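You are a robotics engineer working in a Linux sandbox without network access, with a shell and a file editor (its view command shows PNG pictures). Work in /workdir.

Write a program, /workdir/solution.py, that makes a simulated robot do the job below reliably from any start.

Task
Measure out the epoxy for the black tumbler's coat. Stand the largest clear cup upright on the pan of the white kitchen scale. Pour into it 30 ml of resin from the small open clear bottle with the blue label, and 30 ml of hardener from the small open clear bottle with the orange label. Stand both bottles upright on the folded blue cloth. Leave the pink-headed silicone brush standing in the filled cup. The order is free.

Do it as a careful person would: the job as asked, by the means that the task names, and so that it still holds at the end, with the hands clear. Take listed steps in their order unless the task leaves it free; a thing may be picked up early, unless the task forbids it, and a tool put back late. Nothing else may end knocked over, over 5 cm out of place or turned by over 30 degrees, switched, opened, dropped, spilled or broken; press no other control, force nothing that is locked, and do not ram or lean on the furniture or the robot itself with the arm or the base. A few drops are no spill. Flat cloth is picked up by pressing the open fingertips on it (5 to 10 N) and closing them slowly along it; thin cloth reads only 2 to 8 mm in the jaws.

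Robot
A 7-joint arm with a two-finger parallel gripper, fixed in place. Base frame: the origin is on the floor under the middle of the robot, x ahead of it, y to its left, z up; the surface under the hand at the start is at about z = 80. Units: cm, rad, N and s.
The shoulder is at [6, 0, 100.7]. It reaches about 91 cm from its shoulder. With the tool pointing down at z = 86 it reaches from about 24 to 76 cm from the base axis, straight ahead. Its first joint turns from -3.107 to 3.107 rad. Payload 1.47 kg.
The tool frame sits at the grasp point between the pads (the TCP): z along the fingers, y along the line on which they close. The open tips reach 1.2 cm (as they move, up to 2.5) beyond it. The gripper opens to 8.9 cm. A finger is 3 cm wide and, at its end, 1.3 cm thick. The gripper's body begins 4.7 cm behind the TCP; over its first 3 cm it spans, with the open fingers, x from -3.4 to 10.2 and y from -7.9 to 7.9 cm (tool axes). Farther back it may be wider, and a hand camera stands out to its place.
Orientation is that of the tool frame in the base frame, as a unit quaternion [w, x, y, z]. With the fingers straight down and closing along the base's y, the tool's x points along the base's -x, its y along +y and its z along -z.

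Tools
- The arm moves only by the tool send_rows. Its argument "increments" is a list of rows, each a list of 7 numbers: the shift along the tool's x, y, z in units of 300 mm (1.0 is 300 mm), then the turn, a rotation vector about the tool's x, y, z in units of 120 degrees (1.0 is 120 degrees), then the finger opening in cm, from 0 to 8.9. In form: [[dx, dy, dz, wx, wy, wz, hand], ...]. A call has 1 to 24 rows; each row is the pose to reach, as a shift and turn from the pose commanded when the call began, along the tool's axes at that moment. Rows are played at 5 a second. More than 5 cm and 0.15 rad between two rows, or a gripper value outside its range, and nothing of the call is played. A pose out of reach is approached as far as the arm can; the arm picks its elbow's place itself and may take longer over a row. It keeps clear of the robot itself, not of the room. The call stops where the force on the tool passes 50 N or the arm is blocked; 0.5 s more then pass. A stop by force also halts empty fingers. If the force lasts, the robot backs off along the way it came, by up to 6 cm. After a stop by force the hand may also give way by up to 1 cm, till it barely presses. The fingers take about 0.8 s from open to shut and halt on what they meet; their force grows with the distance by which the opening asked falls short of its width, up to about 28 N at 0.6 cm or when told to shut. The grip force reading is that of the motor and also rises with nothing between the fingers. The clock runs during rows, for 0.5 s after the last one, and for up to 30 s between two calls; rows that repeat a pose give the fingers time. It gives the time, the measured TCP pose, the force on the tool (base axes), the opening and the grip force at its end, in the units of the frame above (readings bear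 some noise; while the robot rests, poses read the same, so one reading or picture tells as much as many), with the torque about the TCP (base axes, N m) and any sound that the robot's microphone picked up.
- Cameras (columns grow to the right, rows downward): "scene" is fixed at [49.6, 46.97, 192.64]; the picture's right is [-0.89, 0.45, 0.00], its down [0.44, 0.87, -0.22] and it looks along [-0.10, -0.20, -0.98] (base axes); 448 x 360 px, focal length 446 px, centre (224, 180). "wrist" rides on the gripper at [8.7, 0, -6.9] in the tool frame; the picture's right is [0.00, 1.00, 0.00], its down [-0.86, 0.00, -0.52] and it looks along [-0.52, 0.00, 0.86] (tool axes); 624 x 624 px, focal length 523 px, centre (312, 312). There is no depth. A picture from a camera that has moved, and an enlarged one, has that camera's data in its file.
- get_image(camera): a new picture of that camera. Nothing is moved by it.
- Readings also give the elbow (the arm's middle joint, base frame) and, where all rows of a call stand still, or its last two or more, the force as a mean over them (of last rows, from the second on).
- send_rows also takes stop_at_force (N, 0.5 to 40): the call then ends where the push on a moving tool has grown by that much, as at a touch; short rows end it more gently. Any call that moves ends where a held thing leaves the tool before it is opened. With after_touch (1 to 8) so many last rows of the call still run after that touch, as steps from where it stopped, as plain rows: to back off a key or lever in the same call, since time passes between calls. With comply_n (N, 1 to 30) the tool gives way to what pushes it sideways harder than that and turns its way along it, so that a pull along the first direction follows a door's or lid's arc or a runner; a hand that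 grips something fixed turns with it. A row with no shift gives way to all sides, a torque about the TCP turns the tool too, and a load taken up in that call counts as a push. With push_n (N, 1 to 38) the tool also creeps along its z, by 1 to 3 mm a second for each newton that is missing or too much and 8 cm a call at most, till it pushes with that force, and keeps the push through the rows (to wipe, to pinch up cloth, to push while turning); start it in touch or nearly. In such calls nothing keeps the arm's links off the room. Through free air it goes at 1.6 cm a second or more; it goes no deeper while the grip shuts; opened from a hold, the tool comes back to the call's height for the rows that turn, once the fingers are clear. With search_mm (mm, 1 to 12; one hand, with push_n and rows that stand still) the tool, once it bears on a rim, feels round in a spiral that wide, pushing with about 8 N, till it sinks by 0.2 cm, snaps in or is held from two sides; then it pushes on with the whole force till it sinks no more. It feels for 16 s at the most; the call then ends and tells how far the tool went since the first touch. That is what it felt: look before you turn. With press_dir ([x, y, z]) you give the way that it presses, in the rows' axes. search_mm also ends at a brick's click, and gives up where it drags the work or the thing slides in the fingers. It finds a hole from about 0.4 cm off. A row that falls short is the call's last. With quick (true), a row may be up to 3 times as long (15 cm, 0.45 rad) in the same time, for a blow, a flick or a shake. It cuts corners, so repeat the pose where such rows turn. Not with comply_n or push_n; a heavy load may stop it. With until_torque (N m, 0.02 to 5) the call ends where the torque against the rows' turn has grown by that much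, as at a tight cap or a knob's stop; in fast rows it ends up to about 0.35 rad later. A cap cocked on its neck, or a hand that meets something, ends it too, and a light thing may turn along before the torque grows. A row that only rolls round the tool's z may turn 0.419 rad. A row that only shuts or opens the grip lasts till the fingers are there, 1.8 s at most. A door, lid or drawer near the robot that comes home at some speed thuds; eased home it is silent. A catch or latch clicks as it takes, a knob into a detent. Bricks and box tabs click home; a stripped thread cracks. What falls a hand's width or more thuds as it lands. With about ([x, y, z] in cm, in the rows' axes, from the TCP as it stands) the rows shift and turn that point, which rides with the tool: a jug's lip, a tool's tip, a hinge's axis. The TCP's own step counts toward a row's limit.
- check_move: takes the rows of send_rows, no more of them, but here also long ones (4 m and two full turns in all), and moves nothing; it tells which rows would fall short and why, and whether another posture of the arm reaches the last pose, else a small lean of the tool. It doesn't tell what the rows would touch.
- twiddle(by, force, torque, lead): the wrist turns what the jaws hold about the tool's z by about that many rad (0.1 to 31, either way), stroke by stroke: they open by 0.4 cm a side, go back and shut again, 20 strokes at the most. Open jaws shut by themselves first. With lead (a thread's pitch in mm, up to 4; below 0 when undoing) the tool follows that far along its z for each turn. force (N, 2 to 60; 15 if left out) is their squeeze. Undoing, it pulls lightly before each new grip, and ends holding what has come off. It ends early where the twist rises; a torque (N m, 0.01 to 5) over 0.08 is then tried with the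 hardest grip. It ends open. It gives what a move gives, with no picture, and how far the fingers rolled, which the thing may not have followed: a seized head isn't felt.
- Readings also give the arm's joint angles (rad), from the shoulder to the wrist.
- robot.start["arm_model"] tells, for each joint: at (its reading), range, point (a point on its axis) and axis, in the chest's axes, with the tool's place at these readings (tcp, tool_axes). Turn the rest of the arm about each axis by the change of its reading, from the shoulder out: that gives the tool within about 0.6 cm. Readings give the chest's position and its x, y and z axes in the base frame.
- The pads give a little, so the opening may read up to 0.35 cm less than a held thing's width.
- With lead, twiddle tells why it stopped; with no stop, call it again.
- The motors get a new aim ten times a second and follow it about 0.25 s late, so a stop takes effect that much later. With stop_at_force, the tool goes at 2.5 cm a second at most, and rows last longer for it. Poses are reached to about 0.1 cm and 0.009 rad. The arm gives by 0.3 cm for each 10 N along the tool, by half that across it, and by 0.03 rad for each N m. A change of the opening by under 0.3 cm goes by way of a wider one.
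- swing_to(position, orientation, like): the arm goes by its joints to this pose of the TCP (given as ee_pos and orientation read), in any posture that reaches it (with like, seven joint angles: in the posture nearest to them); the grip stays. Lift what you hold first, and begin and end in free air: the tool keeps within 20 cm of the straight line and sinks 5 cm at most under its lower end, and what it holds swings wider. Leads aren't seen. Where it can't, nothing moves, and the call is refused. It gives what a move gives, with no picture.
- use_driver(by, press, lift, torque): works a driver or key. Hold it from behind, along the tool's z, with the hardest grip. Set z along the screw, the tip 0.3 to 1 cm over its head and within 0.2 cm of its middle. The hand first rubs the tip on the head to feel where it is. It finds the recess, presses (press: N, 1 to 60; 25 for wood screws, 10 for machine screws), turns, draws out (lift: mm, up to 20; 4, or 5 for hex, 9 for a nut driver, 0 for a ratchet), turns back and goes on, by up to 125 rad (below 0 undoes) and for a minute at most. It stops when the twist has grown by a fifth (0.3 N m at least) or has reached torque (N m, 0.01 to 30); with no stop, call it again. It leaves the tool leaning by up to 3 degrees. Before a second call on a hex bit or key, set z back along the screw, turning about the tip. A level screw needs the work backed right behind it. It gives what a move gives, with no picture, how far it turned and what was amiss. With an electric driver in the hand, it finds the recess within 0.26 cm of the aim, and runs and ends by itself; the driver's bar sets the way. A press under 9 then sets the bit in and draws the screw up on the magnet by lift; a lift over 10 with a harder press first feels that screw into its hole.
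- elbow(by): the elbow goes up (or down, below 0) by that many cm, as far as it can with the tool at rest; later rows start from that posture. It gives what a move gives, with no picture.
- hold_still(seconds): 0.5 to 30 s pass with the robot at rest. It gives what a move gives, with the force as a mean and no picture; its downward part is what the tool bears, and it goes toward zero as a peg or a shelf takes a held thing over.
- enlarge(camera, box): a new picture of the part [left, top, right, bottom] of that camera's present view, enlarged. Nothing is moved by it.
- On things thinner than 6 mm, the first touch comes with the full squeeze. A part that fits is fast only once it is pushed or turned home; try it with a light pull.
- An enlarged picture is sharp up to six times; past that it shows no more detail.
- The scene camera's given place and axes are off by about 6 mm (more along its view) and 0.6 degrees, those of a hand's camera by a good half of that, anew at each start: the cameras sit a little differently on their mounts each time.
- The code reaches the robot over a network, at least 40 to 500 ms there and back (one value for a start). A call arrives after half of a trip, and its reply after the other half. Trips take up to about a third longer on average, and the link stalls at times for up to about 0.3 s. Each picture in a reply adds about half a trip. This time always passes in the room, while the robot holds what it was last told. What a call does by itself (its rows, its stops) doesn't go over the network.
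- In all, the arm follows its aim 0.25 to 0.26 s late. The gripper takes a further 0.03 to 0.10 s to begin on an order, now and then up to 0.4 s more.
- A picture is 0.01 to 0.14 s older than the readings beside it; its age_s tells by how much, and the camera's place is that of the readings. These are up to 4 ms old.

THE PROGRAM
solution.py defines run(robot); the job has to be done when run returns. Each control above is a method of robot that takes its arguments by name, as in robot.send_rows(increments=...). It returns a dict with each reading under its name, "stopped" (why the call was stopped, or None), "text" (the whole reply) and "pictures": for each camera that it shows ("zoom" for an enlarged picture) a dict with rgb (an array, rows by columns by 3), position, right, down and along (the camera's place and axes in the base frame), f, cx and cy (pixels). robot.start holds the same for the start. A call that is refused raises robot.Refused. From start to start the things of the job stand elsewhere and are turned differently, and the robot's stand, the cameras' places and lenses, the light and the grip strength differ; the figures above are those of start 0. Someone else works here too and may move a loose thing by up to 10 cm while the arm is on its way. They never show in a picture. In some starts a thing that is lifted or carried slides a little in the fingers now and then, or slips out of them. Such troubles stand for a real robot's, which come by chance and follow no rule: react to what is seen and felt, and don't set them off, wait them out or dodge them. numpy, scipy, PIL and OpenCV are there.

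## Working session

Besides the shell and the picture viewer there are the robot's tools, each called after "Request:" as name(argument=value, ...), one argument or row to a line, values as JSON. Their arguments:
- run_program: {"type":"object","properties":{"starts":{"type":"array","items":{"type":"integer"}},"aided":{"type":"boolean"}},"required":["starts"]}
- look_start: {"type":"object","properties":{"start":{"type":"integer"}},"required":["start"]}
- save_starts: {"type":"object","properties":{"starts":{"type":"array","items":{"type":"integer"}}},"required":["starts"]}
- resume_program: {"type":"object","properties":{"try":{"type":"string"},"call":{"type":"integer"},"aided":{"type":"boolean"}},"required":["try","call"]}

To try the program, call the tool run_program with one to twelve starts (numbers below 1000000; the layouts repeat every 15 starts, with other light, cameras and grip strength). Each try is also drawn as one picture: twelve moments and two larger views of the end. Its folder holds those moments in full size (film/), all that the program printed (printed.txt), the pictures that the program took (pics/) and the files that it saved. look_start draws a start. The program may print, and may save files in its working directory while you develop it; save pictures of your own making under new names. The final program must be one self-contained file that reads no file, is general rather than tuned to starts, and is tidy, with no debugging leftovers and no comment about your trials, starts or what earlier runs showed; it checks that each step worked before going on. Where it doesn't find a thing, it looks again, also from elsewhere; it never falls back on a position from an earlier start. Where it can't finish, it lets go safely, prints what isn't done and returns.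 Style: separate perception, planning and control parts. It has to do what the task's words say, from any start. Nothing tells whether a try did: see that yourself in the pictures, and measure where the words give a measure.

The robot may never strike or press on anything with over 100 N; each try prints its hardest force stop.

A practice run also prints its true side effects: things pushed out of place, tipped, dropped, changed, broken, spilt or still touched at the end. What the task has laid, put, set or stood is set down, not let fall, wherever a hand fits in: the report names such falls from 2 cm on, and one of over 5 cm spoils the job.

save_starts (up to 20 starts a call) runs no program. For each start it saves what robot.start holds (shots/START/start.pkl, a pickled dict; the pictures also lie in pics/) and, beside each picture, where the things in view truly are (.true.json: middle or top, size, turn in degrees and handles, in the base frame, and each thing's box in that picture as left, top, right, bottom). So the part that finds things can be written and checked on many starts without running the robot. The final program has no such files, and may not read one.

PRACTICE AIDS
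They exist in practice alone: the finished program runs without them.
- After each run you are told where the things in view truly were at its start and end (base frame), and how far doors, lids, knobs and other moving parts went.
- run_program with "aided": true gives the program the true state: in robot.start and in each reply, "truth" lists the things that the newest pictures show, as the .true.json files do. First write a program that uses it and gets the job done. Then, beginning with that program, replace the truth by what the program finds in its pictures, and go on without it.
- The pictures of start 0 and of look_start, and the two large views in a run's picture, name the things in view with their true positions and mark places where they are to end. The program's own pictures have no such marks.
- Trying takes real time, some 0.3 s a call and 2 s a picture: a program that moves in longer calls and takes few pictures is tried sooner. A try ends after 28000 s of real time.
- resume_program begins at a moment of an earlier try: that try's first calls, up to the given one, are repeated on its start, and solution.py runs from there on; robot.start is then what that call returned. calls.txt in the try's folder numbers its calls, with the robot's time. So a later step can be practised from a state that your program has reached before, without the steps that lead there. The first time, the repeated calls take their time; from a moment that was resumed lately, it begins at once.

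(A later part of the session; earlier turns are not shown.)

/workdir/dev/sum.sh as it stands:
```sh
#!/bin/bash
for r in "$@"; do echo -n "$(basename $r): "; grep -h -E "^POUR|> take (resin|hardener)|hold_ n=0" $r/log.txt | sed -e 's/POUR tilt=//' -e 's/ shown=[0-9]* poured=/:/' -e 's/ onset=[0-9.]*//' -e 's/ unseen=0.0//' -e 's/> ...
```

```bash
cd /workdir; cat dev/src/2_reading.py | sed -n 95,216p; cat runs/049_start7/printed.txt; cat dev/log.py
```

```text
        if len(pixels) > 120:
            rays = np.column_stack([(pixels - view.centre) / view.focal, np.ones(len(pixels))]) @ view.axes
            centre, pitch, share = fit_ring((view.eye - hand.p) @ hand.R, rays @ hand.R)
            if share > 0.7 and 0 < centre[0] < 7 and abs(centre[1]) < 0.9 and abs(pitch - slant_of(centre)) < deg(11):
                return Hold(centre * [1, 0, 1], pitch)
    return None


def held_head(view, hand):
    """The rear end of a held brush's head in the tool frame, judged by its width, or None."""
    count, labels, stats, _ = cv2.connectedComponentsWithStats((view.colours['pink'] > 0.3).astype(np.uint8))
    if count < 2 or stats[1:, cv2.CC_STAT_AREA].max() < 1500:
        return None
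    mask = labels == 1 + stats[1:, cv2.CC_STAT_AREA].argmax()
    rear = np.nonzero(mask.sum(1) > 15)[0].max()
    width = mask[max(0, rear - 70):rear].sum(1).max()
    pixel = np.array([np.nonzero(mask[rear])[0].mean(), rear])
    ray = np.append((pixel - view.centre) / view.focal, 1) @ view.axes
    head = (view.eye + ray * view.focal * HEAD_WIDTH / width - hand.p) @ hand.R
    return head if abs(head[1]) < 2 and np.linalg.norm(head) < 14 else None


def shows_pink(view, place, radius):
    """Whether a piece of the brush's head is seen within a level circle."""
    spots = flat_grid(place, radius, 10)
    inside = np.linalg.norm(spots - place, axis=2) < radius
    return np.sum(inside & (view.sample(view.colours['pink'], spots, 0) > 0.15)) > 60


class World:
    """Where the things were last seen, and where first."""

    def __init__(self):
        self.things, self.first = {}, {}
        self.lost = set()
        self.small_cups = []
        self.cup_may_lie = False
        self.mount = np.zeros(6)
        self.scene_mount = np.zeros(6)

    def lies_on(self, name, place, margin=0.0):
        """Whether a place is on the scale or the cloth, at least the margin inside its outline."""
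        if name not in self.things:
            return False
        middle, heading = self.things[name][:2]
        size = (CLOTH_SIDE, CLOTH_SIDE)
        if name == 'scale':
            middle, size = middle - SCALE_OFFSET * level(heading), SCALE_SIZE
        return bool(within(place, middle, heading, np.array(size) - 2 * margin))

    def floor_at(self, place):
        return PAN_Z if self.lies_on('scale', place) else CLOTH_Z if self.lies_on('cloth', place) else TABLE_Z

    def on_any_floor(self, find):
        """What a finder shows on the table, the pan and the cloth."""
        return [one for floor in (TABLE_Z, PAN_Z, CLOTH_Z) for one in find(floor) if self.floor_at(one.place) == floor]

    def sightings(self, view, name):
        around = view.aim(TABLE_Z + 6)
        half = min(35.0, 0.9 * np.linalg.norm(around - view.eye))
        if name == 'scale':
            return find_scales(view, around, half)
        if name == 'cloth':
            return find_cloths(view, around, half + 5)
        if name == 'brush':
            return self.on_any_floor(lambda floor: find_brushes(view, floor, around, half))
        if name in LABELS:
            return self.on_any_floor(lambda floor: find_bottles(view, LABELS[name], floor, around, half))
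        found = self.on_any_floor(lambda floor: find_cups(view, LARGE_CUP, floor, around, half, floor != PAN_Z))
        if not found and self.cup_may_lie:
            found = find_lying_cups(view, at_height(around, TABLE_Z), min(half, 18))
            for base in self.things.keys() & {'scale', 'cloth'}:
                found += find_lying_cups(view, self.things[base].place, 5)
        return found

    def believes(self, name, sighting):
        """A sighting far from a thing's last place counts only if it is the better one or the thing is lost."""
        known = self.things.get(name)
        return (known is None or name in self.lost or apart(sighting.place, known.place) < 15
                or sighting.score > known.score)

    def update(self, view, names):
        """Look for these things in a view; gives the names of those that it shows whole."""
        seen = set()
        for name in names:
            believed = [one for one in self.sightings(view, name) if self.believes(name, one)]
            best = max(believed, key=lambda one: one.score, default=None)
            if best is None:
                continue
            if name != 'cloth' or best.score > 0.8:
                seen.add(name)
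            if name in seen or name in self.lost:
                self.things[name] = best
                self.first.setdefault(name, best)
            if name == 'cup':
                self.cup_may_lie = best.tilt > 0
        self.lost -= seen
        return seen

    def align_scene(self, view):
        """Shift the fixed camera so that it shows the cloth where the hand's camera does."""
        cloth = self.things['cloth']
        for seen in find_cloths(view, cloth.place, 22):
            if seen.score > 0.88 and apart(seen.place, cloth.place) < 3.5:
                self.scene_mount[:3] = view.axes @ (cloth.place - seen.place)

    def note_small_cups(self, view):
        for cup in find_cups(view, SMALL_CUP, TABLE_Z, view.aim(TABLE_Z + 6), 30):
            others = [self.things[name].place for name in ('cup', *LABELS) if name in self.things]
            if cup.score > 0.6 and all(apart(cup.place, other) > 5 for other in others):
                self.small_cups = [old for old in self.small_cups if apart(old, cup.place) > 4] + [cup.place]

    def obstacles(self, but):
        """Upright cylinders (place, radius, top) round the tall things other than the named one."""
        found = [(place, SMALL_CUP.rim, TABLE_Z + SMALL_CUP.height) for place in self.small_cups]
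        for name, (place, *_) in self.things.items():
            if name == 'cup' and name != but:
                found.append((place, LARGE_CUP.rim, place[2] + LARGE_CUP.height))
            elif name in LABELS and name != but:
                found.append((place, BOTTLE_RADIUS, place[2] + SHOULDER_HEIGHT))
                found.append((place, RING_OUTER, place[2] + BOTTLE_HEIGHT))
        return found
find the things True
  fetched cup pitch 72
cup laid at [82.04  6.36 80.  ] r=76 mouth -174 from radial tilt 85
Setback: the cup is not where it was
Setback: the arm fell short of its aim
Setback: the arm fell short of its aim
Setback: the arm fell short of its aim
Setback: the arm fell short of its aim
Setback: the arm fell short of its aim
stand the cup on the scale True
  fetched brush pitch 55
brush laid at [74.17 -1.74 80.  ] r=68 head 61 from radial
Setback: the brush does not jut out over an edge
stand the brush in the cup True
# ---- dev logging (never in the final file)
import time as _time, json as _json, traceback as _tb
np.set_printoptions(precision=2,suppress=True,linewidth=200)
_LOG=open('log.txt','w'); _TN={'cup':'large mixing cup','resin':'fast resin bottle','hardener':'fast hardener bottle','cloth':'folded cleaning cloth','scale':'kitchen scale pan','brush':'silicone brush'}
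_truth={}; _n=[0]
def L(*a): print(*a,file=_LOG,flush=True)
class _Robot:
    def __init__(s,r): s._r=r; s.start=r.start; s.Refused=r.Refused
    def __getattr__(s,k):
        f=getattr(s._r,k)
        def g(**kw):
            _n[0]+=1
            try: r=f(**kw)
            except s.Refused as e: L(f'  #{_n[0]} {k} REFUSED',e); raise
            t=r.get('truth')
            if t:
                if isinstance(t,dict): t=t.get('things',t)
                for x in t:
                    o=_truth.get(x['name']); c=lambda y: np.array(y.get('centre',y.get('top')),float)
                    if o and x['name'] in (*_TN.values(),'kitchen scale') and np.linalg.norm(c(o)-c(x))>0.6: L('    TRUE',x['name'],c(o),'->',c(x),x.get('yaw'),x.get('tilt'))
                    _truth[x['name']]=x
            if k in('send_rows','swing_to','hold_still','elbow'):
                L(f"  #{_n[0]} {k[:5]} n={len(kw.get('increments',[]))} t={r['time_s']} p={r['ee_pos']} o={r['opening']} F={r['wrist_force']} q={np.array(r['joint angles'])}",r['stopped'] or '',r.get('sound') or '',*[f'SHORT {v}' for kk,v in r.items() if kk.startswith('out of reach')],'ELB',r.get('elbow',[0,0,0])[2])
            elif k=='check_move' and r.get('would fall short'): L(f'  #{_n[0]} check',str(r.get('would fall short'))[:200])
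            elif k=='get_image': L(f'  #{_n[0]} image',kw['camera'])
            return r
        return g
_hb=held_bottle
def held_bottle(v,c,h):
    r=_hb(v,c,h); L('    ring',r and (r.point,round(np.degrees(r.pitch),1))); return r
def _wrap(cls,name,show=True):
    f=getattr(cls,name)
    def g(self,*a,**k):
        L('>',name,*[x for x in a if isinstance(x,(str,int,float))])
        r=f(self,*a,**k)
        if show and r is not None: L('<',name,r if not isinstance(r,Approach) else (r.pose.p,round(np.degrees(swerve_of(r.pose))),round(r.cost,2)))
        return r
    setattr(cls,name,g)
for _m in 'calibrate weigh choose take lift set_down make_safe cup_is_on_pan move_cup bottle_is_on_cloth take_bottle come_to_cup read_tilted stand_on_cloth brush_is_in_cup brush_hold move_brush search drift doubt fetch'.split():
    if hasattr(Job,_m): _wrap(Job,_m)
_upd=World.update
def _update(self,view,names):
    t0=_time.process_time(); seen=_upd(self,view,names); o=[]
    for n in seen:
        s=self.things[n]; x=_truth.get(_TN[n]); e=''
        if x:
            c=np.array(x.get('centre',x.get('top')),float)
            if n=='brush': c=c+7.75*level(deg(x['yaw']+90))
            e=f' err={apart(c,s.place):.2f}'
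        o.append(f'{n} {s.place} s={s.score:.2f}{e}')
    L('    saw',' | '.join(o),'' if len(names)>2 else f'(of {names})',f'{_time.process_time()-t0:.1f}s'); return seen
World.update=_update
_fm=fit_mount
def fit_mount(looks):
    m=_fm(looks); L('MOUNT',len(looks),m is not None and (m[:3],np.degrees(m[3:]))); return m
_learn=Dose.learn
def _l(self,tilt,shown):
    _learn(self,tilt,shown); L(f'POUR tilt={tilt:.1f} shown={shown} poured={self.poured} onset={self.onset:.1f} unseen={self.unseen:.1f}')
Dose.learn=_l
_run=run
def run(robot):
    try: _run(_Robot(robot))
    except Exception: L(_tb.format_exc()); print(_tb.format_exc()[-700:])
```

```bash
cd /workdir; grep -v "check " runs/049_start7/log.txt | grep -E "^> |^< |take|grip|TRUE big|Setback|stop" | cut -c1-170 | sed -e 's/np.float64//g' -e 's/array//g' | head -150; cat dev/fin.py
```

```text
> make_safe
> search
> calibrate
> make_safe
> choose cup
< choose (([59.66, 21.57, 86.2 ]), 0, 8.0)
> drift cup
< drift [-0.09 -0.04  0.  ]
> drift cup
< drift [-0.01  0.    0.  ]
> drift cup
< drift [0.02 0.03 0.  ]
> take cup
> lift
> choose cup
< choose (([60.47, 23.44, 84.58]), 59, 0.67)
> set_down
  #52 send_ n=14 t=90.8 p=[60.52, 23.42, 84.63] o=7.17 F=[0.0, -0.2, 0.1] q=[ 0.91  0.79 -0.58  1.38  0.13  1.26 -1.05] stopped in row 11: the force on the tool changed b
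> fetch cup -1.8821626617106262
> choose cup
< choose (([59.72, 23.49, 85.25]), -122, 0.0)
> drift cup
< drift [ 0.06 -0.15  0.  ]
> drift cup
< drift [-0.03 -0.18  0.  ]
> drift cup
< drift [ 0.02 -0.22  0.  ]
> take cup
> lift
> choose cup
< choose (([80.49,  5.89, 84.81]), 7, 3.0)
> set_down
  #99 send_ n=14 t=206.7 p=[80.5, 5.93, 84.96] o=7.21 F=[0.6, 0.1, 0.8] q=[-0.25  0.96  0.54  1.15 -0.52  0.83  0.12] stopped in row 10: the force on the tool changed by 
> make_safe
> cup_is_on_pan
< cup_is_on_pan False
> move_cup
> choose cup
< choose (([80.46,  5.96, 84.53]), -174, 8.67)
> drift cup
< drift [-0.04 -0.08  0.  ]
> drift cup
> doubt cup
> make_safe
> make_safe
> cup_is_on_pan
< cup_is_on_pan False
> move_cup
> choose cup
< choose (([80.43,  5.96, 84.53]), -174, 8.67)
> drift cup
< drift [ 0.02 -0.11  0.  ]
> drift cup
> doubt cup
< drift [ 0.02 -0.11  0.  ]
> drift cup
> doubt cup
< drift [ 0.02 -0.11  0.  ]
> take cup
> lift
> make_safe
  #156 send_ n=18 t=370.4 p=[80.37, 5.79, 84.69] o=6.92 F=[0.6, -0.9, 0.4] q=[ 0.62  1.3  -1.31  1.11  1.56  1.29  2.48] stopped in row 13: the force on the tool changed 
> make_safe
> cup_is_on_pan
< cup_is_on_pan False
> move_cup
> choose cup
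< choose (([80.04,  5.55, 84.65]), -174, 8.0)
> drift cup
< drift [-0.09 -0.12  0.  ]
> drift cup
> doubt cup
< drift [-0.09 -0.12  0.  ]
> drift cup
> doubt cup
< drift [-0.09 -0.12  0.  ]
> take cup
> lift
> make_safe
  #199 send_ n=18 t=481.0 p=[80.02, 5.45, 84.69] o=7.14 F=[-0.9, 0.4, 0.8] q=[ 0.41  0.9  -0.52  1.29  0.65  0.71  2.68] stopped in row 14: the force on the tool changed 
> make_safe
> cup_is_on_pan
< cup_is_on_pan False
> move_cup
> choose cup
< choose (([80.34,  5.36, 84.5 ]), -174, 9.33)
> drift cup
> doubt cup
< drift [0. 0. 0.]
> drift cup
> doubt cup
< drift [0. 0. 0.]
> drift cup
> doubt cup
< drift [0. 0. 0.]
> take cup
> lift
> choose cup
< choose (([43.09, 35.42, 88.  ]), 40, 0.0)
> set_down
  #241 send_ n=14 t=578.1 p=[43.18, 35.47, 87.36] o=6.82 F=[-0.3, 0.2, 0.9] q=[-1.69 -0.32  2.13  2.43  1.93  1.14 -2.48] stopped in row 14: the force on the tool changed
> make_safe
> cup_is_on_pan
< cup_is_on_pan True
> make_safe
> fetch brush 3.469130384129736
> choose brush
< choose (([60.59,  2.47, 82.87]), 43, 1.13)
> drift brush
< drift [-0.    0.04  0.  ]
> drift brush
< drift [-0.03  0.03  0.  ]
> drift brush
< drift [0.01 0.   0.  ]
  #262 send_ n=11 t=609.1 p=[60.64, 2.47, 82.88] o=3.47 F=[-0.4, -0.8, 0.8] q=[-0.09  0.31  0.06  2.19  1.14  0.47 -1.84] stopped in row 11: the force on the tool changed
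> take brush
> lift
> choose brush
< choose (([73.99, -1.63, 82.88]), 61, 7.0)
> set_down
  #277 send_ n=14 t=622.4 p=[74.04, -1.67, 82.91] o=1.08 F=[-0.4, 1.1, 1.6] q=[-0.2   0.74  0.05  1.49  0.76  0.82 -1.71] stopped in row 11: the force on the tool changed
> make_safe
> brush_is_in_cup
< brush_is_in_cup False
> move_brush
> weigh
< weigh 14
> choose brush
< choose (([70.98, -7.21, 82.63]), 66, (0.53))
> drift brush
< drift [ 0.03 -0.04  0.  ]
> drift brush
< drift [-0. -0.  0.]
> drift brush
< drift [ 0.03 -0.01  0.  ]
  #301 send_ n=13 t=661.2 p=[71.07, -7.23, 82.63] o=3.38 F=[0.0, 0.8, 1.2] q=[-0.48  0.76  0.16  1.58  1.1   0.98 -2.15] stopped in row 6: the force on the tool changed b
> make_safe
> brush_is_in_cup
> weigh
< weigh 14
< brush_is_in_cup False
> move_brush
> weigh
< weigh 14
> choose brush
< choose (([71.89, -5.67, 82.79]), 64, 0.8)
> drift brush
< drift [-0.01  0.01  0.  ]
> drift brush
< drift [-0.05 -0.01  0.  ]
import sys,glob,cv2,numpy as np
sys.path.insert(0,'/workdir/dev'); from util import *
A=[];B=[]
for d in sorted(glob.glob(f'/workdir/runs/{sys.argv[1]}_start*')):
    s=d.split('start')[-1]
    w=sorted(glob.glob(d+'/pics/*_wrist.png'),key=lambda f:int(f.split('/')[-1].split('_')[0]))[-1]
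    im=cv2.resize(cv2.imread(w)[:,:,::-1].copy(),(380,380),interpolation=cv2.INTER_AREA); cv2.putText(im,str(s),(5,22),0,0.7,(255,0,0),2); A.append(im)
    f=sorted(glob.glob(d+'/film/*.png'))
    im=cv2.imread(f[11] if len(f)>11 else f[-1])[:,:,::-1].copy(); cv2.putText(im,str(s),(5,22),0,0.7,(255,0,0),2); B.append(cv2.resize(im,(448,360)))
save('fin_w.png',tile(A,4)); save('fin_s.png',tile(B,4))
```

```bash
cd /workdir; grep -E "^  #[0-9]+ (send|swing|hold|elbow)|^> take|^> lift" runs/049_start7/log.txt | cut -c1-230 | sed -e 's/np.float64//g' -e 's/array//g' | awk 'NR>=22 && NR<=150' | cut -c1-190
```

```text
  #36 send_ n=5 t=68.6 p=[53.72, 19.25, 104.98] o=8.9 F=[0.5, -0.6, 0.1] q=[ 0.33 -0.23  0.05  2.7  -0.02 -0.46  0.02]   ELB 130.33
  #38 send_ n=5 t=71.5 p=[53.75, 19.15, 89.21] o=8.9 F=[-0.2, -0.2, 0.1] q=[ 0.38  0.36  0.    2.69  0.   -1.05 -0.  ]   ELB 125.94
  #40 send_ n=2 t=73.3 p=[56.12, 20.17, 87.95] o=8.9 F=[1.0, 0.2, 0.4] q=[ 0.38  0.45  0.    2.6  -0.01 -1.04  0.  ]   ELB 124.83
  #42 send_ n=3 t=75.3 p=[59.7, 21.57, 86.19] o=8.9 F=[-0.2, 0.3, -1.2] q=[ 0.38  0.56  0.01  2.44 -0.   -1.    0.01]   ELB 122.67
> take cup
  #43 send_ n=2 t=76.8 p=[59.66, 21.64, 86.32] o=7.34 F=[-0.2, 0.9, 2.7] q=[ 0.38  0.56  0.01  2.45  0.   -1.    0.  ]   ELB 122.65
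> lift
  #44 send_ n=2 t=77.8 p=[59.63, 21.58, 88.17] o=7.34 F=[0.5, 0.3, -0.1] q=[ 0.38  0.49  0.01  2.47  0.   -0.95  0.  ]   ELB 123.93
  #45 send_ n=7 t=79.9 p=[59.52, 21.63, 105.06] o=7.17 F=[0.2, 0.0, -0.4] q=[ 0.37 -0.03  0.02  2.48  0.01 -0.45  0.  ]   ELB 130.3
  #49 send_ n=15 t=84.6 p=[60.51, 23.42, 105.06] o=7.17 F=[0.3, 1.2, 1.1] q=[ 0.87  0.8  -0.8   0.81  0.22  1.83 -1.17]   ELB 118.56
  #50 elbow n=0 t=85.7 p=[60.51, 23.51, 104.96] o=7.17 F=[-0.2, 0.1, -0.6] q=[ 0.81  0.76 -0.63  0.82  0.11  1.81 -1.12]   SHORT row 1 ELB 118.91
  #51 send_ n=8 t=88.0 p=[60.43, 23.36, 87.1] o=7.17 F=[-0.6, 0.1, 0.3] q=[ 0.92  0.76 -0.6   1.36  0.12  1.31 -1.06]   ELB 118.99
  #52 send_ n=14 t=90.8 p=[60.52, 23.42, 84.63] o=7.17 F=[0.0, -0.2, 0.1] q=[ 0.91  0.79 -0.58  1.38  0.13  1.26 -1.05] stopped in row 11: the force on the tool changed by as much as was ask
  #53 send_ n=2 t=92.1 p=[60.52, 23.42, 84.63] o=8.83 F=[-0.6, -0.3, 0.6] q=[ 0.91  0.79 -0.58  1.38  0.13  1.26 -1.05]   ELB 118.14
  #54 send_ n=4 t=93.5 p=[60.85, 25.72, 91.1] o=8.83 F=[-0.1, 0.0, 0.5] q=[ 0.89  0.78 -0.57  1.19  0.11  1.46 -1.03]   ELB 118.53
  #56 send_ n=5 t=95.5 p=[60.83, 25.75, 105.14] o=8.83 F=[-0.2, -0.3, 0.7] q=[ 0.77  0.38 -0.54  1.4   0.44  1.32 -1.25]   ELB 126.18
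  #57 swing n=0 t=97.7 p=[54.67, 19.56, 105.97] o=8.83 F=[0.1, -0.7, 0.9] q=[ 0.4  -0.21 -0.01  2.21 -0.    0.61 -0.  ]   ELB 130.37
  #59 swing n=0 t=108.7 p=[54.66, 19.62, 118.0] o=8.83 F=[-0.1, -0.1, 0.4] q=[ 0.39 -0.23 -0.01  1.88  0.    0.95 -0.  ]   ELB 130.24
  #61 swing n=0 t=122.9 p=[57.44, 16.48, 107.98] o=8.83 F=[-0.3, 0.1, 0.2] q=[ 0.53 -0.06 -0.35  1.93  0.49  0.97 -1.13]   ELB 130.39
  #63 swing n=0 t=137.4 p=[54.52, 23.67, 107.97] o=8.83 F=[0.7, 0.9, 1.0] q=[-0.31 -0.09  0.88  1.93 -0.42  0.96  1.08]   ELB 129.91
  #64 elbow n=0 t=138.4 p=[54.52, 23.67, 107.95] o=8.83 F=[0.2, -0.3, 0.0] q=[-0.31 -0.1   0.88  1.94 -0.42  0.95  1.08]   SHORT row 1 ELB 130.38
  #66 elbow n=0 t=152.0 p=[54.52, 23.66, 107.95] o=8.83 F=[-0.5, -0.5, 0.3] q=[-0.31 -0.1   0.88  1.94 -0.42  0.95  1.08]   SHORT row 1 ELB 130.38
  #68 elbow n=0 t=153.2 p=[54.52, 23.66, 107.95] o=8.83 F=[0.2, 0.3, 0.0] q=[-0.31 -0.1   0.88  1.94 -0.42  0.95  1.08]   SHORT row 1 ELB 130.38
  #69 send_ n=12 t=156.2 p=[60.03, 25.34, 105.05] o=8.83 F=[-0.3, -0.4, -1.1] q=[ 0.27  0.79  0.67  0.74 -0.68  1.94  2.37]   ELB 118.55
  #70 elbow n=0 t=157.3 p=[60.05, 25.32, 105.02] o=8.83 F=[-0.3, -0.1, 0.2] q=[ 0.32  0.76  0.53  0.75 -0.59  1.92  2.34]   SHORT row 1 ELB 118.99
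  #72 send_ n=5 t=169.2 p=[60.07, 25.26, 90.97] o=8.83 F=[0.6, -0.5, 0.6] q=[ 0.2   0.71  0.52  1.26 -0.56  1.5   2.47]   ELB 119.65
  #74 send_ n=2 t=175.5 p=[59.71, 24.38, 88.7] o=8.83 F=[-0.6, -0.5, -0.1] q=[ 0.17  0.7   0.52  1.35 -0.55  1.43  2.48]   ELB 120.33
  #76 send_ n=2 t=182.2 p=[59.77, 23.27, 86.44] o=8.83 F=[0.6, 1.0, -0.3] q=[ 0.15  0.7   0.5   1.41 -0.56  1.37  2.48]   ELB 119.81
  #77 send_ n=11 t=185.0 p=[59.75, 23.28, 84.81] o=8.83 F=[-0.4, 1.4, 1.4] q=[ 0.15  0.72  0.49  1.42 -0.57  1.33  2.49]   ELB 119.88
> take cup
  #78 send_ n=2 t=186.5 p=[59.76, 23.31, 84.95] o=7.24 F=[-1.5, 2.1, 2.6] q=[ 0.15  0.72  0.49  1.42 -0.57  1.34  2.49]   ELB 119.83
> lift
  #79 send_ n=2 t=187.7 p=[59.73, 23.29, 86.88] o=7.21 F=[0.1, -0.5, -0.5] q=[ 0.16  0.69  0.49  1.4  -0.56  1.37  2.48]   ELB 120.51
  #80 send_ n=8 t=190.1 p=[59.75, 23.24, 104.94] o=7.21 F=[0.8, -0.3, -0.7] q=[ 0.26  0.66  0.49  0.92 -0.53  1.84  2.32]   ELB 120.77
  #81 send_ n=14 t=193.6 p=[59.73, 23.27, 104.91] o=7.21 F=[0.4, 0.2, -0.5] q=[-0.24  0.21  0.78  1.7  -0.38  1.05  0.8 ]   ELB 128.64
  #82 elbow n=0 t=194.6 p=[59.75, 23.29, 104.93] o=7.21 F=[-0.7, -0.6, 0.0] q=[-0.24  0.21  0.78  1.7  -0.38  1.06  0.8 ]   SHORT row 1 ELB 128.64
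  #94 elbow n=0 t=197.2 p=[59.75, 23.29, 104.93] o=7.21 F=[-0.2, 0.6, 0.8] q=[-0.24  0.21  0.78  1.7  -0.38  1.06  0.8 ]   SHORT row 1 ELB 128.64
  #95 send_ n=8 t=199.6 p=[80.3, 5.73, 105.0] o=7.21 F=[0.0, -0.9, -0.4] q=[-0.04  1.04  0.6   0.35 -0.52  1.48 -0.03]   ELB 111.66
  #96 elbow n=0 t=200.7 p=[80.29, 5.82, 104.88] o=7.21 F=[0.6, -0.4, -0.4] q=[-0.04  1.05  0.6   0.34 -0.52  1.49 -0.03]   SHORT row 1 ELB 111.57
  #97 send_ n=8 t=203.1 p=[80.65, 5.87, 87.35] o=7.21 F=[-0.1, 0.5, 0.2] q=[-0.25  0.94  0.56  1.12 -0.51  0.89  0.1 ]   ELB 114.33
  #98 send_ n=1 t=204.0 p=[80.53, 5.87, 87.38] o=7.21 F=[0.1, 0.4, -0.3] q=[-0.26  0.93  0.56  1.13 -0.51  0.88  0.11]   ELB 114.44
  #99 send_ n=14 t=206.7 p=[80.5, 5.93, 84.96] o=7.21 F=[0.6, 0.1, 0.8] q=[-0.25  0.96  0.54  1.15 -0.52  0.83  0.12] stopped in row 10: the force on the tool changed by as much as was asked
  #100 send_ n=2 t=208.2 p=[80.5, 5.93, 84.96] o=8.85 F=[-0.2, 0.3, 0.7] q=[-0.25  0.96  0.54  1.15 -0.52  0.83  0.12]   ELB 113.75
  #101 send_ n=3 t=209.6 p=[78.67, 5.61, 90.69] o=8.85 F=[-0.2, 0.2, 0.6] q=[-0.3   0.82  0.57  1.24 -0.48  0.89  0.11]   ELB 117.7
  #103 send_ n=5 t=211.4 p=[78.66, 5.51, 104.93] o=8.85 F=[-1.0, 0.1, -1.5] q=[-0.19  0.8   0.57  0.83 -0.41  1.28  0.02]   ELB 117.83
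  #104 swing n=0 t=213.0 p=[75.76, 5.69, 105.94] o=8.85 F=[0.4, 0.3, -0.6] q=[-0.25  0.41  0.41  1.49 -0.23  0.74  0.13]   ELB 125.63
  #106 swing_to REFUSED it found no way there; nothing moved
  #107 send_ n=14 t=226.9 p=[35.5, 28.55, 105.93] o=8.85 F=[-0.4, 0.2, -0.2] q=[ 0.13 -0.73  0.53  2.51  0.58  0.81 -0.43]   ELB 125.25
  #108 elbow n=0 t=228.1 p=[35.55, 28.55, 105.94] o=8.85 F=[-0.4, -0.6, 0.1] q=[ 0.41 -0.66  0.31  2.53  0.33  0.73 -0.24]   SHORT row 1 ELB 127.06
  #110 swing n=0 t=243.4 p=[75.75, 5.97, 106.02] o=8.85 F=[-0.1, 0.4, 0.5] q=[-0.25  0.41  0.41  1.48 -0.24  0.74  0.14]   ELB 125.9
  #114 send_ n=24 t=259.9 p=[78.0, 4.47, 105.02] o=8.85 F=[-0.3, 0.2, -0.8] q=[ 0.01  0.72 -0.01  0.89  0.19  1.25  2.63]   ELB 119.29
  #115 send_ n=3 t=261.2 p=[78.35, 4.39, 105.03] o=8.85 F=[0.4, 0.6, -0.3] q=[ 0.01  0.7  -0.04  0.92  0.27  1.22  2.93]   ELB 119.58
  #117 send_ n=5 t=273.1 p=[78.25, 4.35, 91.02] o=8.85 F=[0.3, 0.1, 0.6] q=[0.   0.72 0.01 1.29 0.29 0.83 2.84]   ELB 119.28
  #123 send_ n=6 t=281.8 p=[72.67, 3.94, 99.99] o=8.85 F=[-0.3, -0.4, -0.4] q=[ 0.05  1.02 -0.07  0.39  0.12  1.78  3.01]   SHORT row 4 (row 4: the arm is stretched; short by 0.5 cm and 0.01
  #126 send_ n=2 t=283.3 p=[69.53, 3.93, 104.95] o=8.85 F=[0.3, -0.2, -0.2] q=[ 0.06  0.77 -0.05  0.69  0.09  1.74  3.01]   ELB 117.95
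  #127 swing_to REFUSED it found no way there; nothing moved
  #128 send_ n=14 t=286.9 p=[69.5, 3.84, 104.92] o=8.85 F=[0.9, -0.6, -0.2] q=[ 0.06  0.84  0.06  0.55 -0.08  1.81  1.49]   ELB 116.42
  #129 send_ n=19 t=291.4 p=[35.67, 28.58, 105.79] o=8.85 F=[0.5, -0.1, -0.3] q=[ 0.59 -0.63  0.16  2.54  0.15  0.68 -0.12]   ELB 127.33
  #131 swing n=0 t=306.0 p=[75.81, 5.8, 105.95] o=8.85 F=[-0.4, 0.5, 0.5] q=[-0.24  0.41  0.41  1.48 -0.24  0.74  0.14]   ELB 125.65
  #135 send_ n=24 t=322.7 p=[77.9, 4.55, 105.15] o=8.85 F=[0.1, 0.3, 0.4] q=[ 0.02  0.71 -0.01  0.9   0.19  1.24  2.62]   ELB 119.44
  #136 send_ n=3 t=324.0 p=[78.34, 4.48, 104.98] o=8.85 F=[-0.3, 0.0, -0.3] q=[ 0.02  0.7  -0.05  0.93  0.28  1.21  2.92]   ELB 119.94
  #138 send_ n=4 t=334.8 p=[78.38, 4.26, 91.16] o=8.85 F=[0.3, 1.1, 0.8] q=[0.   0.72 0.01 1.29 0.3  0.83 2.83]   ELB 119.57
  #139 send_ n=1 t=335.6 p=[78.19, 4.28, 90.87] o=8.85 F=[-0.1, 0.9, -0.2] q=[0.   0.72 0.   1.29 0.29 0.84 2.84]   ELB 119.13
  #141 send_ n=2 t=341.9 p=[79.24, 4.93, 88.42] o=8.85 F=[0.7, -0.6, 0.1] q=[0.01 0.79 0.   1.25 0.3  0.8  2.85]   ELB 117.46
  #143 send_ n=3 t=347.6 p=[80.41, 5.88, 84.51] o=8.85 F=[-1.0, -0.5, -0.3] q=[0.03 0.89 0.01 1.19 0.3  0.76 2.84]   ELB 114.95
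> take cup
  #144 send_ n=2 t=349.4 p=[80.39, 5.85, 84.53] o=7.12 F=[-0.1, -0.4, 2.1] q=[0.03 0.88 0.01 1.2  0.3  0.76 2.83]   ELB 115.11
> lift
  #145 send_ n=2 t=350.6 p=[80.39, 5.88, 86.44] o=7.09 F=[-0.3, -0.3, 0.2] q=[ 0.03  0.86 -0.    1.19  0.3   0.79  2.84]   ELB 116.02
  #147 send_ n=8 t=353.2 p=[80.42, 5.89, 105.22] o=7.09 F=[0.0, -0.2, 1.0] q=[ 0.03  0.89 -0.04  0.59  0.26  1.34  2.98]   ELB 115.02
  #148 send_ n=14 t=354.3 p=[80.19, 5.89, 104.96] o=7.09 F=[0.0, 0.6, 0.5] q=[-0.    0.99  0.02  0.42  0.24  1.44  2.89]   SHORT row 2 (row 2: the arm is stretched; short by 0.2 cm and 0.122
  #149 send_ n=22 t=356.5 p=[70.03, 11.01, 105.7] o=7.09 F=[0.5, -0.1, -0.7] q=[ 0.97  1.19 -1.87  1.36  1.54  1.73  3.06]   SHORT row 6 (row 6: joint 7 at its end (1 is at the shoulder); sh
  #150 hold_ n=0 t=357.7 p=[70.04, 10.98, 105.66] o=7.09 F=[-0.5, -0.1, -0.2] q=[ 0.96  1.19 -1.87  1.36  1.54  1.73  3.06]   ELB 113.33
  #151 send_ n=2 t=359.3 p=[70.06, 10.99, 105.68] o=6.92 F=[0.3, -0.6, 0.0] q=[ 1.06  1.26 -1.93  1.45  1.51  1.63  3.04]   ELB 111.36
  #152 elbow n=0 t=360.3 p=[70.1, 11.13, 105.62] o=6.92 F=[-0.5, -0.4, -0.4] q=[ 1.1   1.14 -1.81  1.45  1.37  1.51  3.06]   SHORT row 1 ELB 113.85
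  #153 send_ n=5 t=362.8 p=[80.45, 5.78, 105.07] o=6.92 F=[-0.3, -0.8, -0.4] q=[ 0.25  1.13 -1.41  0.45  1.52  1.63  2.83]   ELB 112.43
  #154 elbow n=0 t=364.8 p=[80.43, 5.79, 105.11] o=6.92 F=[-0.4, -0.8, 0.3] q=[ 0.25  1.12 -1.37  0.45  1.48  1.62  2.83]   SHORT row 1 ELB 112.61
  #155 send_ n=5 t=367.2 p=[80.51, 5.92, 88.57] o=6.92 F=[0.2, 0.0, 0.5] q=[ 0.6   1.25 -1.33  1.07  1.51  1.34  2.52]   ELB 108.6
  #156 send_ n=18 t=370.4 p=[80.37, 5.79, 84.69] o=6.92 F=[0.6, -0.9, 0.4] q=[ 0.62  1.3  -1.31  1.11  1.56  1.29  2.48] stopped in row 13: the force on the tool changed by as much as was as
  #157 send_ n=2 t=371.9 p=[80.37, 5.79, 84.7] o=8.86 F=[-0.1, -0.6, 0.2] q=[ 0.62  1.3  -1.31  1.11  1.56  1.29  2.48]   ELB 107.3
  #158 send_ n=4 t=373.5 p=[78.19, 4.3, 91.2] o=8.86 F=[0.8, 0.3, -0.9] q=[ 0.67  1.17 -1.35  1.21  1.47  1.36  2.46]   ELB 111.21
  #163 send_ n=6 t=376.0 p=[72.67, 3.99, 99.67] o=8.86 F=[-0.3, 0.2, -0.5] q=[ 0.27  1.14 -1.36  0.44  1.25  1.92  2.81]   SHORT row 4 (row 4: the arm is stretched; short by 0.9 cm and 0.035
  #166 send_ n=2 t=377.5 p=[69.66, 3.83, 105.06] o=8.86 F=[0.7, -0.1, 0.4] q=[ 0.41  1.02 -1.41  0.64  1.17  1.97  2.73]   ELB 115.12
  #167 swing_to REFUSED it found no way there; nothing moved
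  #168 send_ n=14 t=381.4 p=[69.63, 3.88, 104.92] o=8.86 F=[-0.2, -0.5, 0.0] q=[ 0.27  1.11 -1.67  0.35  1.44  2.09  1.26]   ELB 114.22
  #169 send_ n=19 t=385.9 p=[35.49, 28.29, 106.17] o=8.86 F=[0.4, -0.5, -0.4] q=[ 2.09  1.69 -2.43  2.41  1.49  1.96 -0.97]   ELB 101.21
  #170 elbow n=0 t=386.9 p=[35.53, 28.3, 106.18] o=8.86 F=[-0.2, 0.3, 0.6] q=[ 2.08  1.69 -2.43  2.41  1.49  1.96 -0.97]   SHORT row 1 ELB 101.14
  #172 swing n=0 t=403.0 p=[75.8, 5.79, 106.01] o=8.86 F=[1.2, 0.0, -0.5] q=[-0.24  0.41  0.4   1.48 -0.23  0.74  0.13]   ELB 125.79
  #174 swing n=0 t=415.3 p=[75.85, 5.71, 117.97] o=8.86 F=[-0.2, 0.0, 0.2] q=[ 0.08  0.44  0.01  1.06 -0.    1.1   0.  ]   ELB 124.98
  #178 send_ n=24 t=432.7 p=[77.23, 5.12, 105.94] o=8.86 F=[-0.6, -1.2, 0.4] q=[ 0.31  0.6  -0.39  1.12  0.28  1.09  2.68]   ELB 122.25
  #179 send_ n=2 t=433.8 p=[77.46, 5.21, 105.11] o=8.86 F=[-0.5, 0.3, -0.6] q=[ 0.32  0.61 -0.41  1.13  0.33  1.07  2.88]   ELB 121.87
  #181 send_ n=4 t=444.2 p=[77.22, 4.9, 91.09] o=8.86 F=[-0.2, -1.0, -0.1] q=[ 0.34  0.67 -0.37  1.44  0.4   0.72  2.79]   ELB 120.69
  #182 send_ n=1 t=445.1 p=[77.49, 4.95, 91.21] o=8.86 F=[-0.3, -0.6, 0.2] q=[ 0.34  0.68 -0.37  1.42  0.4   0.73  2.8 ]   ELB 120.59
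  #184 send_ n=2 t=452.0 p=[78.37, 5.16, 88.57] o=8.86 F=[0.2, 0.8, -0.1] q=[ 0.33  0.74 -0.36  1.4   0.42  0.68  2.79]   ELB 119.42
  #186 send_ n=3 t=457.5 p=[80.04, 5.48, 84.6] o=8.86 F=[0.5, 0.2, 0.7] q=[ 0.29  0.85 -0.33  1.31  0.44  0.66  2.78]   ELB 116.32
> take cup
  #187 send_ n=2 t=459.0 p=[80.01, 5.44, 84.68] o=7.14 F=[-0.5, 0.7, 2.0] q=[ 0.3   0.85 -0.33  1.31  0.45  0.65  2.78]   ELB 116.47
> lift
  #188 send_ n=2 t=460.0 p=[79.93, 5.43, 86.55] o=7.14 F=[0.1, 0.3, 0.1] q=[ 0.3   0.82 -0.34  1.31  0.43  0.69  2.79]   ELB 117.04
  #190 send_ n=8 t=462.6 p=[80.01, 5.4, 105.0] o=7.14 F=[-0.1, 0.4, -0.4] q=[ 0.26  0.75 -0.4   0.9   0.36  1.16  2.9 ]   ELB 118.99
  #191 send_ n=14 t=464.5 p=[79.94, 5.46, 104.99] o=7.14 F=[-0.3, -0.7, 0.4] q=[ 0.03  1.01 -0.18  0.39  0.43  1.48  2.37]   SHORT row 6 (row 6: the arm is stretched; short by 0.1 cm and 0.1
  #192 send_ n=24 t=468.1 p=[64.07, 13.56, 105.96] o=7.14 F=[-0.3, -0.2, -0.2] q=[ 1.19  1.26 -2.01  1.61  1.5   1.78  3.06]   SHORT row 10 (row 10: joint 7 at its end (1 is at the shoulder)
  #193 hold_ n=0 t=469.2 p=[64.06, 13.57, 105.97] o=7.14 F=[0.4, -0.2, 0.4] q=[ 1.19  1.27 -2.01  1.61  1.5   1.78  3.06]   ELB 111.36
  #194 send_ n=3 t=471.2 p=[63.95, 13.62, 105.97] o=7.14 F=[0.6, 0.1, 0.0] q=[ 1.24  1.42 -2.1   1.6   1.41  1.71  3.06]   ELB 107.56
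  #195 elbow n=0 t=472.2 p=[63.95, 13.64, 105.97] o=7.14 F=[0.4, -0.4, -0.4] q=[ 1.24  1.42 -2.1   1.6   1.41  1.71  3.06]   SHORT row 1 ELB 107.56
  #196 send_ n=6 t=474.1 p=[80.03, 5.79, 105.06] o=7.14 F=[-0.8, 1.3, 0.2] q=[ 0.54  1.23 -1.79  0.82  1.64  1.62  2.67]   ELB 111.67
  #197 elbow n=0 t=476.0 p=[80.11, 5.48, 105.08] o=7.14 F=[0.4, 0.5, 0.0] q=[ 0.35  0.8  -0.61  0.86  0.54  1.21  2.84]   SHORT row 1 ELB 118.05
  #198 send_ n=5 t=477.6 p=[80.03, 5.51, 88.66] o=7.14 F=[0.3, -0.1, 0.0] q=[ 0.43  0.85 -0.55  1.27  0.62  0.79  2.71]   ELB 116.68
  #199 send_ n=18 t=481.0 p=[80.02, 5.45, 84.69] o=7.14 F=[-0.9, 0.4, 0.8] q=[ 0.41  0.9  -0.52  1.29  0.65  0.71  2.68] stopped in row 14: the force on the tool changed by as much as was as
  #200 send_ n=2 t=482.3 p=[79.96, 5.41, 84.72] o=8.87 F=[-1.2, -0.1, 0.0] q=[ 0.41  0.9  -0.52  1.3   0.65  0.71  2.68]   ELB 115.54
  #201 send_ n=4 t=483.8 p=[77.34, 4.99, 91.08] o=8.87 F=[0.1, -0.4, -0.2] q=[ 0.48  0.72 -0.58  1.42  0.59  0.77  2.69]   ELB 119.8
  #206 send_ n=6 t=486.1 p=[70.91, 4.55, 101.28] o=8.87 F=[0.1, 0.3, 0.3] q=[ 0.18  1.02 -0.54  0.38  0.45  1.87  2.94]   SHORT row 5 (row 5: the arm is stretched; short by 1.9 cm and 0.07 r
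  #209 send_ n=2 t=487.5 p=[67.88, 4.3, 104.82] o=8.87 F=[0.2, -1.1, -1.2] q=[ 0.38  0.8  -0.76  0.76  0.5   1.8   2.85]   ELB 118.45
  #210 swing_to REFUSED it found no way there; nothing moved
  #211 send_ n=14 t=491.1 p=[67.93, 4.36, 104.98] o=8.87 F=[-0.4, -0.9, -0.7] q=[ 0.43  0.6  -0.56  1.06  0.22  1.54  1.35]   ELB 122.43
  #212 send_ n=19 t=495.6 p=[35.59, 28.45, 105.8] o=8.87 F=[-0.1, 0.3, 0.4] q=[ 1.18 -0.67 -0.35  2.53 -0.39  0.73  0.3 ]   ELB 126.94
  #214 swing n=0 t=509.7 p=[75.66, 5.2, 105.83] o=8.87 F=[-0.2, -0.1, -0.1] q=[ 0.4   0.4  -0.41  1.5   0.24  0.74 -0.14]   ELB 126.05
  #218 send_ n=24 t=526.2 p=[78.19, 2.91, 105.25] o=8.87 F=[0.0, 0.0, 0.0] q=[-0.36  0.73  0.51  0.98  0.09  1.16 -3.06]   ELB 119.46
  #219 send_ n=2 t=528.0 p=[78.38, 2.84, 105.02] o=8.87 F=[0.2, 0.2, 0.2] q=[-0.52  1.    1.18  0.81 -0.57  1.34 -3.06]   ELB 114.88
  #220 elbow n=0 t=528.9 p=[78.38, 2.85, 105.01] o=8.87 F=[0.4, -0.7, 0.5] q=[-0.52  1.    1.18  0.81 -0.57  1.34 -3.06]   SHORT row 1 ELB 114.88
  #222 send_ n=5 t=538.9 p=[78.32, 2.59, 90.74] o=8.87 F=[0.5, 0.2, -0.5] q=[-0.68  1.09  1.11  1.2  -0.63  0.98 -3.04]   ELB 112.22
  #223 send_ n=1 t=539.8 p=[78.48, 2.78, 90.69] o=8.87 F=[-0.6, -0.4, 1.3] q=[-0.68  1.09  1.11  1.2  -0.63  0.99 -3.04]   ELB 112.32
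  #225 send_ n=2 t=546.8 p=[79.25, 3.83, 88.25] o=8.87 F=[-0.3, 0.6, 1.2] q=[-0.64  1.15  1.11  1.17 -0.68  0.96 -3.02]   ELB 111.01
  #227 send_ n=3 t=551.9 p=[80.26, 5.32, 84.45] o=8.87 F=[-0.5, 0.0, 0.0] q=[-0.57  1.22  1.07  1.11 -0.7   0.93 -3.03]   ELB 108.52
> take cup
  #228 send_ n=2 t=553.4 p=[80.25, 5.31, 84.49] o=7.1 F=[-0.5, -0.5, 2.5] q=[-0.57  1.22  1.07  1.11 -0.7   0.93 -3.03]   ELB 108.52
> lift
  #229 send_ n=2 t=555.0 p=[80.24, 5.26, 86.44] o=7.1 F=[0.8, 1.0, -0.6] q=[-0.57  1.19  1.08  1.1  -0.68  0.96 -3.03]   ELB 109.44
  #231 send_ n=8 t=557.5 p=[80.12, 5.32, 105.07] o=7.01 F=[0.5, 0.2, 0.4] q=[-0.27  1.14  1.29  0.41 -0.8   1.51 -3.08]   ELB 111.66
```

```bash
cd /workdir; grep -E "^  #[0-9]+ (send|swing|hold|elbow)|^> take|^> lift|TRUE" runs/049_start7/log.txt | sed -e 's/np.float64//g' -e 's/array//g' | awk '/#231 /{f=1} f' | head -24 | cut -c1-260; grep -c . runs/049_start7/calls.txt; grep -i -E "crack|thud|snap|click|sound" runs/049_start7/log.txt runs/049_start7/calls.txt | head; for s in 2 6 11 1 9; do echo == $s; grep -A1 -E "^> take cup" runs/049_start$s/log.txt | grep -o "o=[0-9.]*" | tr '\n' ' '; echo; done
```

```text
  #231 send_ n=8 t=557.5 p=[80.12, 5.32, 105.07] o=7.01 F=[0.5, 0.2, 0.4] q=[-0.27  1.14  1.29  0.41 -0.8   1.51 -3.08]   ELB 111.66
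    TRUE large mixing cup [ 81.8   6.  104.1] -> [ 80.9   3.6 104. ] -170.0 84
  #232 send_ n=14 t=561.0 p=[80.25, 5.28, 104.98] o=7.01 F=[0.5, -0.2, -0.5] q=[-0.16  0.94  0.92  0.74 -1.12  1.44 -1.27]   ELB 115.57
    TRUE large mixing cup [ 80.9   3.6 104. ] -> [ 35.3  28.1 106.7] 127.0 55
  #233 send_ n=15 t=564.6 p=[35.59, 28.36, 108.13] o=6.82 F=[0.0, -0.3, -0.5] q=[-1.36  0.55  2.37  2.08 -0.42  1.34  0.36]   ELB 127.46
  #235 elbow n=0 t=566.5 p=[35.6, 28.38, 108.11] o=6.82 F=[0.4, 0.5, -0.1] q=[-1.74  0.41  2.62  2.1  -0.23  1.27  0.19]   SHORT row 1 ELB 129.36
  #237 elbow n=0 t=567.9 p=[35.58, 28.4, 108.12] o=6.82 F=[0.6, -0.3, -0.7] q=[-2.07  0.36  2.88  2.1  -0.1   1.25  0.09]   SHORT row 1 ELB 129.82
    TRUE large mixing cup [ 35.3  28.1 106.6] -> [ 43.1  36.5 103.9] 162.0 1
  #238 send_ n=10 t=570.6 p=[42.96, 35.53, 105.05] o=6.82 F=[-0.8, -0.2, -0.1] q=[-1.17  0.92  1.87  2.5   0.05  0.17 -1.05]   ELB 119.82
  #239 elbow n=0 t=572.5 p=[43.03, 35.5, 105.09] o=6.82 F=[0.2, 0.1, -0.7] q=[-1.7   0.34  2.31  2.38  1.29  0.6  -1.91]   SHORT row 1 ELB 129.41
    TRUE large mixing cup [ 43.2  36.5 104.1] -> [43.3 36.4 89.5] 162.0 1
  #240 send_ n=6 t=574.4 p=[43.16, 35.38, 90.45] o=6.82 F=[0.9, 0.2, -0.3] q=[-1.65 -0.18  2.1   2.43  1.84  1.02 -2.43]   ELB 128.77
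    TRUE large mixing cup [43.3 36.4 89.5] -> [43.3 36.5 86.4] 162.0 1
  #241 send_ n=14 t=578.1 p=[43.18, 35.47, 87.36] o=6.82 F=[-0.3, 0.2, 0.9] q=[-1.69 -0.32  2.13  2.43  1.93  1.14 -2.48] stopped in row 14: the force on the tool changed by as much as was asked; the commanded pose now lies on the row's line, as far along as t
  #242 send_ n=2 t=579.5 p=[43.21, 35.41, 87.33] o=8.87 F=[-0.5, 0.0, 0.2] q=[-1.69 -0.32  2.13  2.43  1.93  1.14 -2.48]   ELB 127.67
  #243 send_ n=4 t=581.0 p=[42.41, 29.14, 90.33] o=8.87 F=[0.6, 0.2, -0.9] q=[-1.63 -0.02  1.95  2.53  1.67  1.   -2.47]   ELB 129.67
  #244 send_ n=5 t=583.4 p=[42.39, 29.23, 104.84] o=8.87 F=[0.2, -0.4, -0.1] q=[-1.88  0.5   2.34  2.49  1.13  0.65 -1.88]   ELB 128.24
  #245 swing_to REFUSED it found no way there; nothing moved
  #246 send_ n=8 t=585.8 p=[35.6, 28.44, 106.07] o=8.87 F=[0.5, -0.2, 0.9] q=[-2.28  0.64  3.06  2.54 -0.09  0.69  0.07]   ELB 127.66
  #247 elbow n=0 t=586.8 p=[35.57, 28.46, 106.08] o=8.87 F=[0.3, 0.4, -0.4] q=[-2.28  0.64  3.06  2.54 -0.09  0.69  0.07]   SHORT row 1 ELB 127.66
  #249 swing n=0 t=592.7 p=[54.69, 2.4, 105.94] o=8.87 F=[0.4, 0.0, -0.5] q=[-0.76 -0.46  0.72  2.31  0.53  0.69 -0.38]   ELB 128.71
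  #250 elbow n=0 t=593.8 p=[54.7, 2.44, 105.91] o=8.87 F=[-0.6, -1.0, 0.2] q=[-0.61 -0.42  0.6   2.32  0.41  0.66 -0.3 ]   SHORT row 1 ELB 129.04
  #252 elbow n=0 t=597.1 p=[54.67, 2.43, 105.98] o=8.87 F=[-0.1, 0.3, -0.6] q=[-0.34 -0.37  0.36  2.33  0.23  0.63 -0.17]   SHORT row 1 ELB 129.86
  #254 send_ n=7 t=599.3 p=[58.26, 0.03, 105.04] o=3.47 F=[0.6, 0.3, -0.5] q=[-0.14 -0.11 -0.03  2.08  0.64  0.9  -1.31]   ELB 130.35
334
== 2
o=7.63 o=7.64 
== 6
o=7.56 o=7.01 o=7.13 o=7.6 
== 11
o=7.52 o=0.96 
== 1
o=0.96 
== 9
o=1.2 
```

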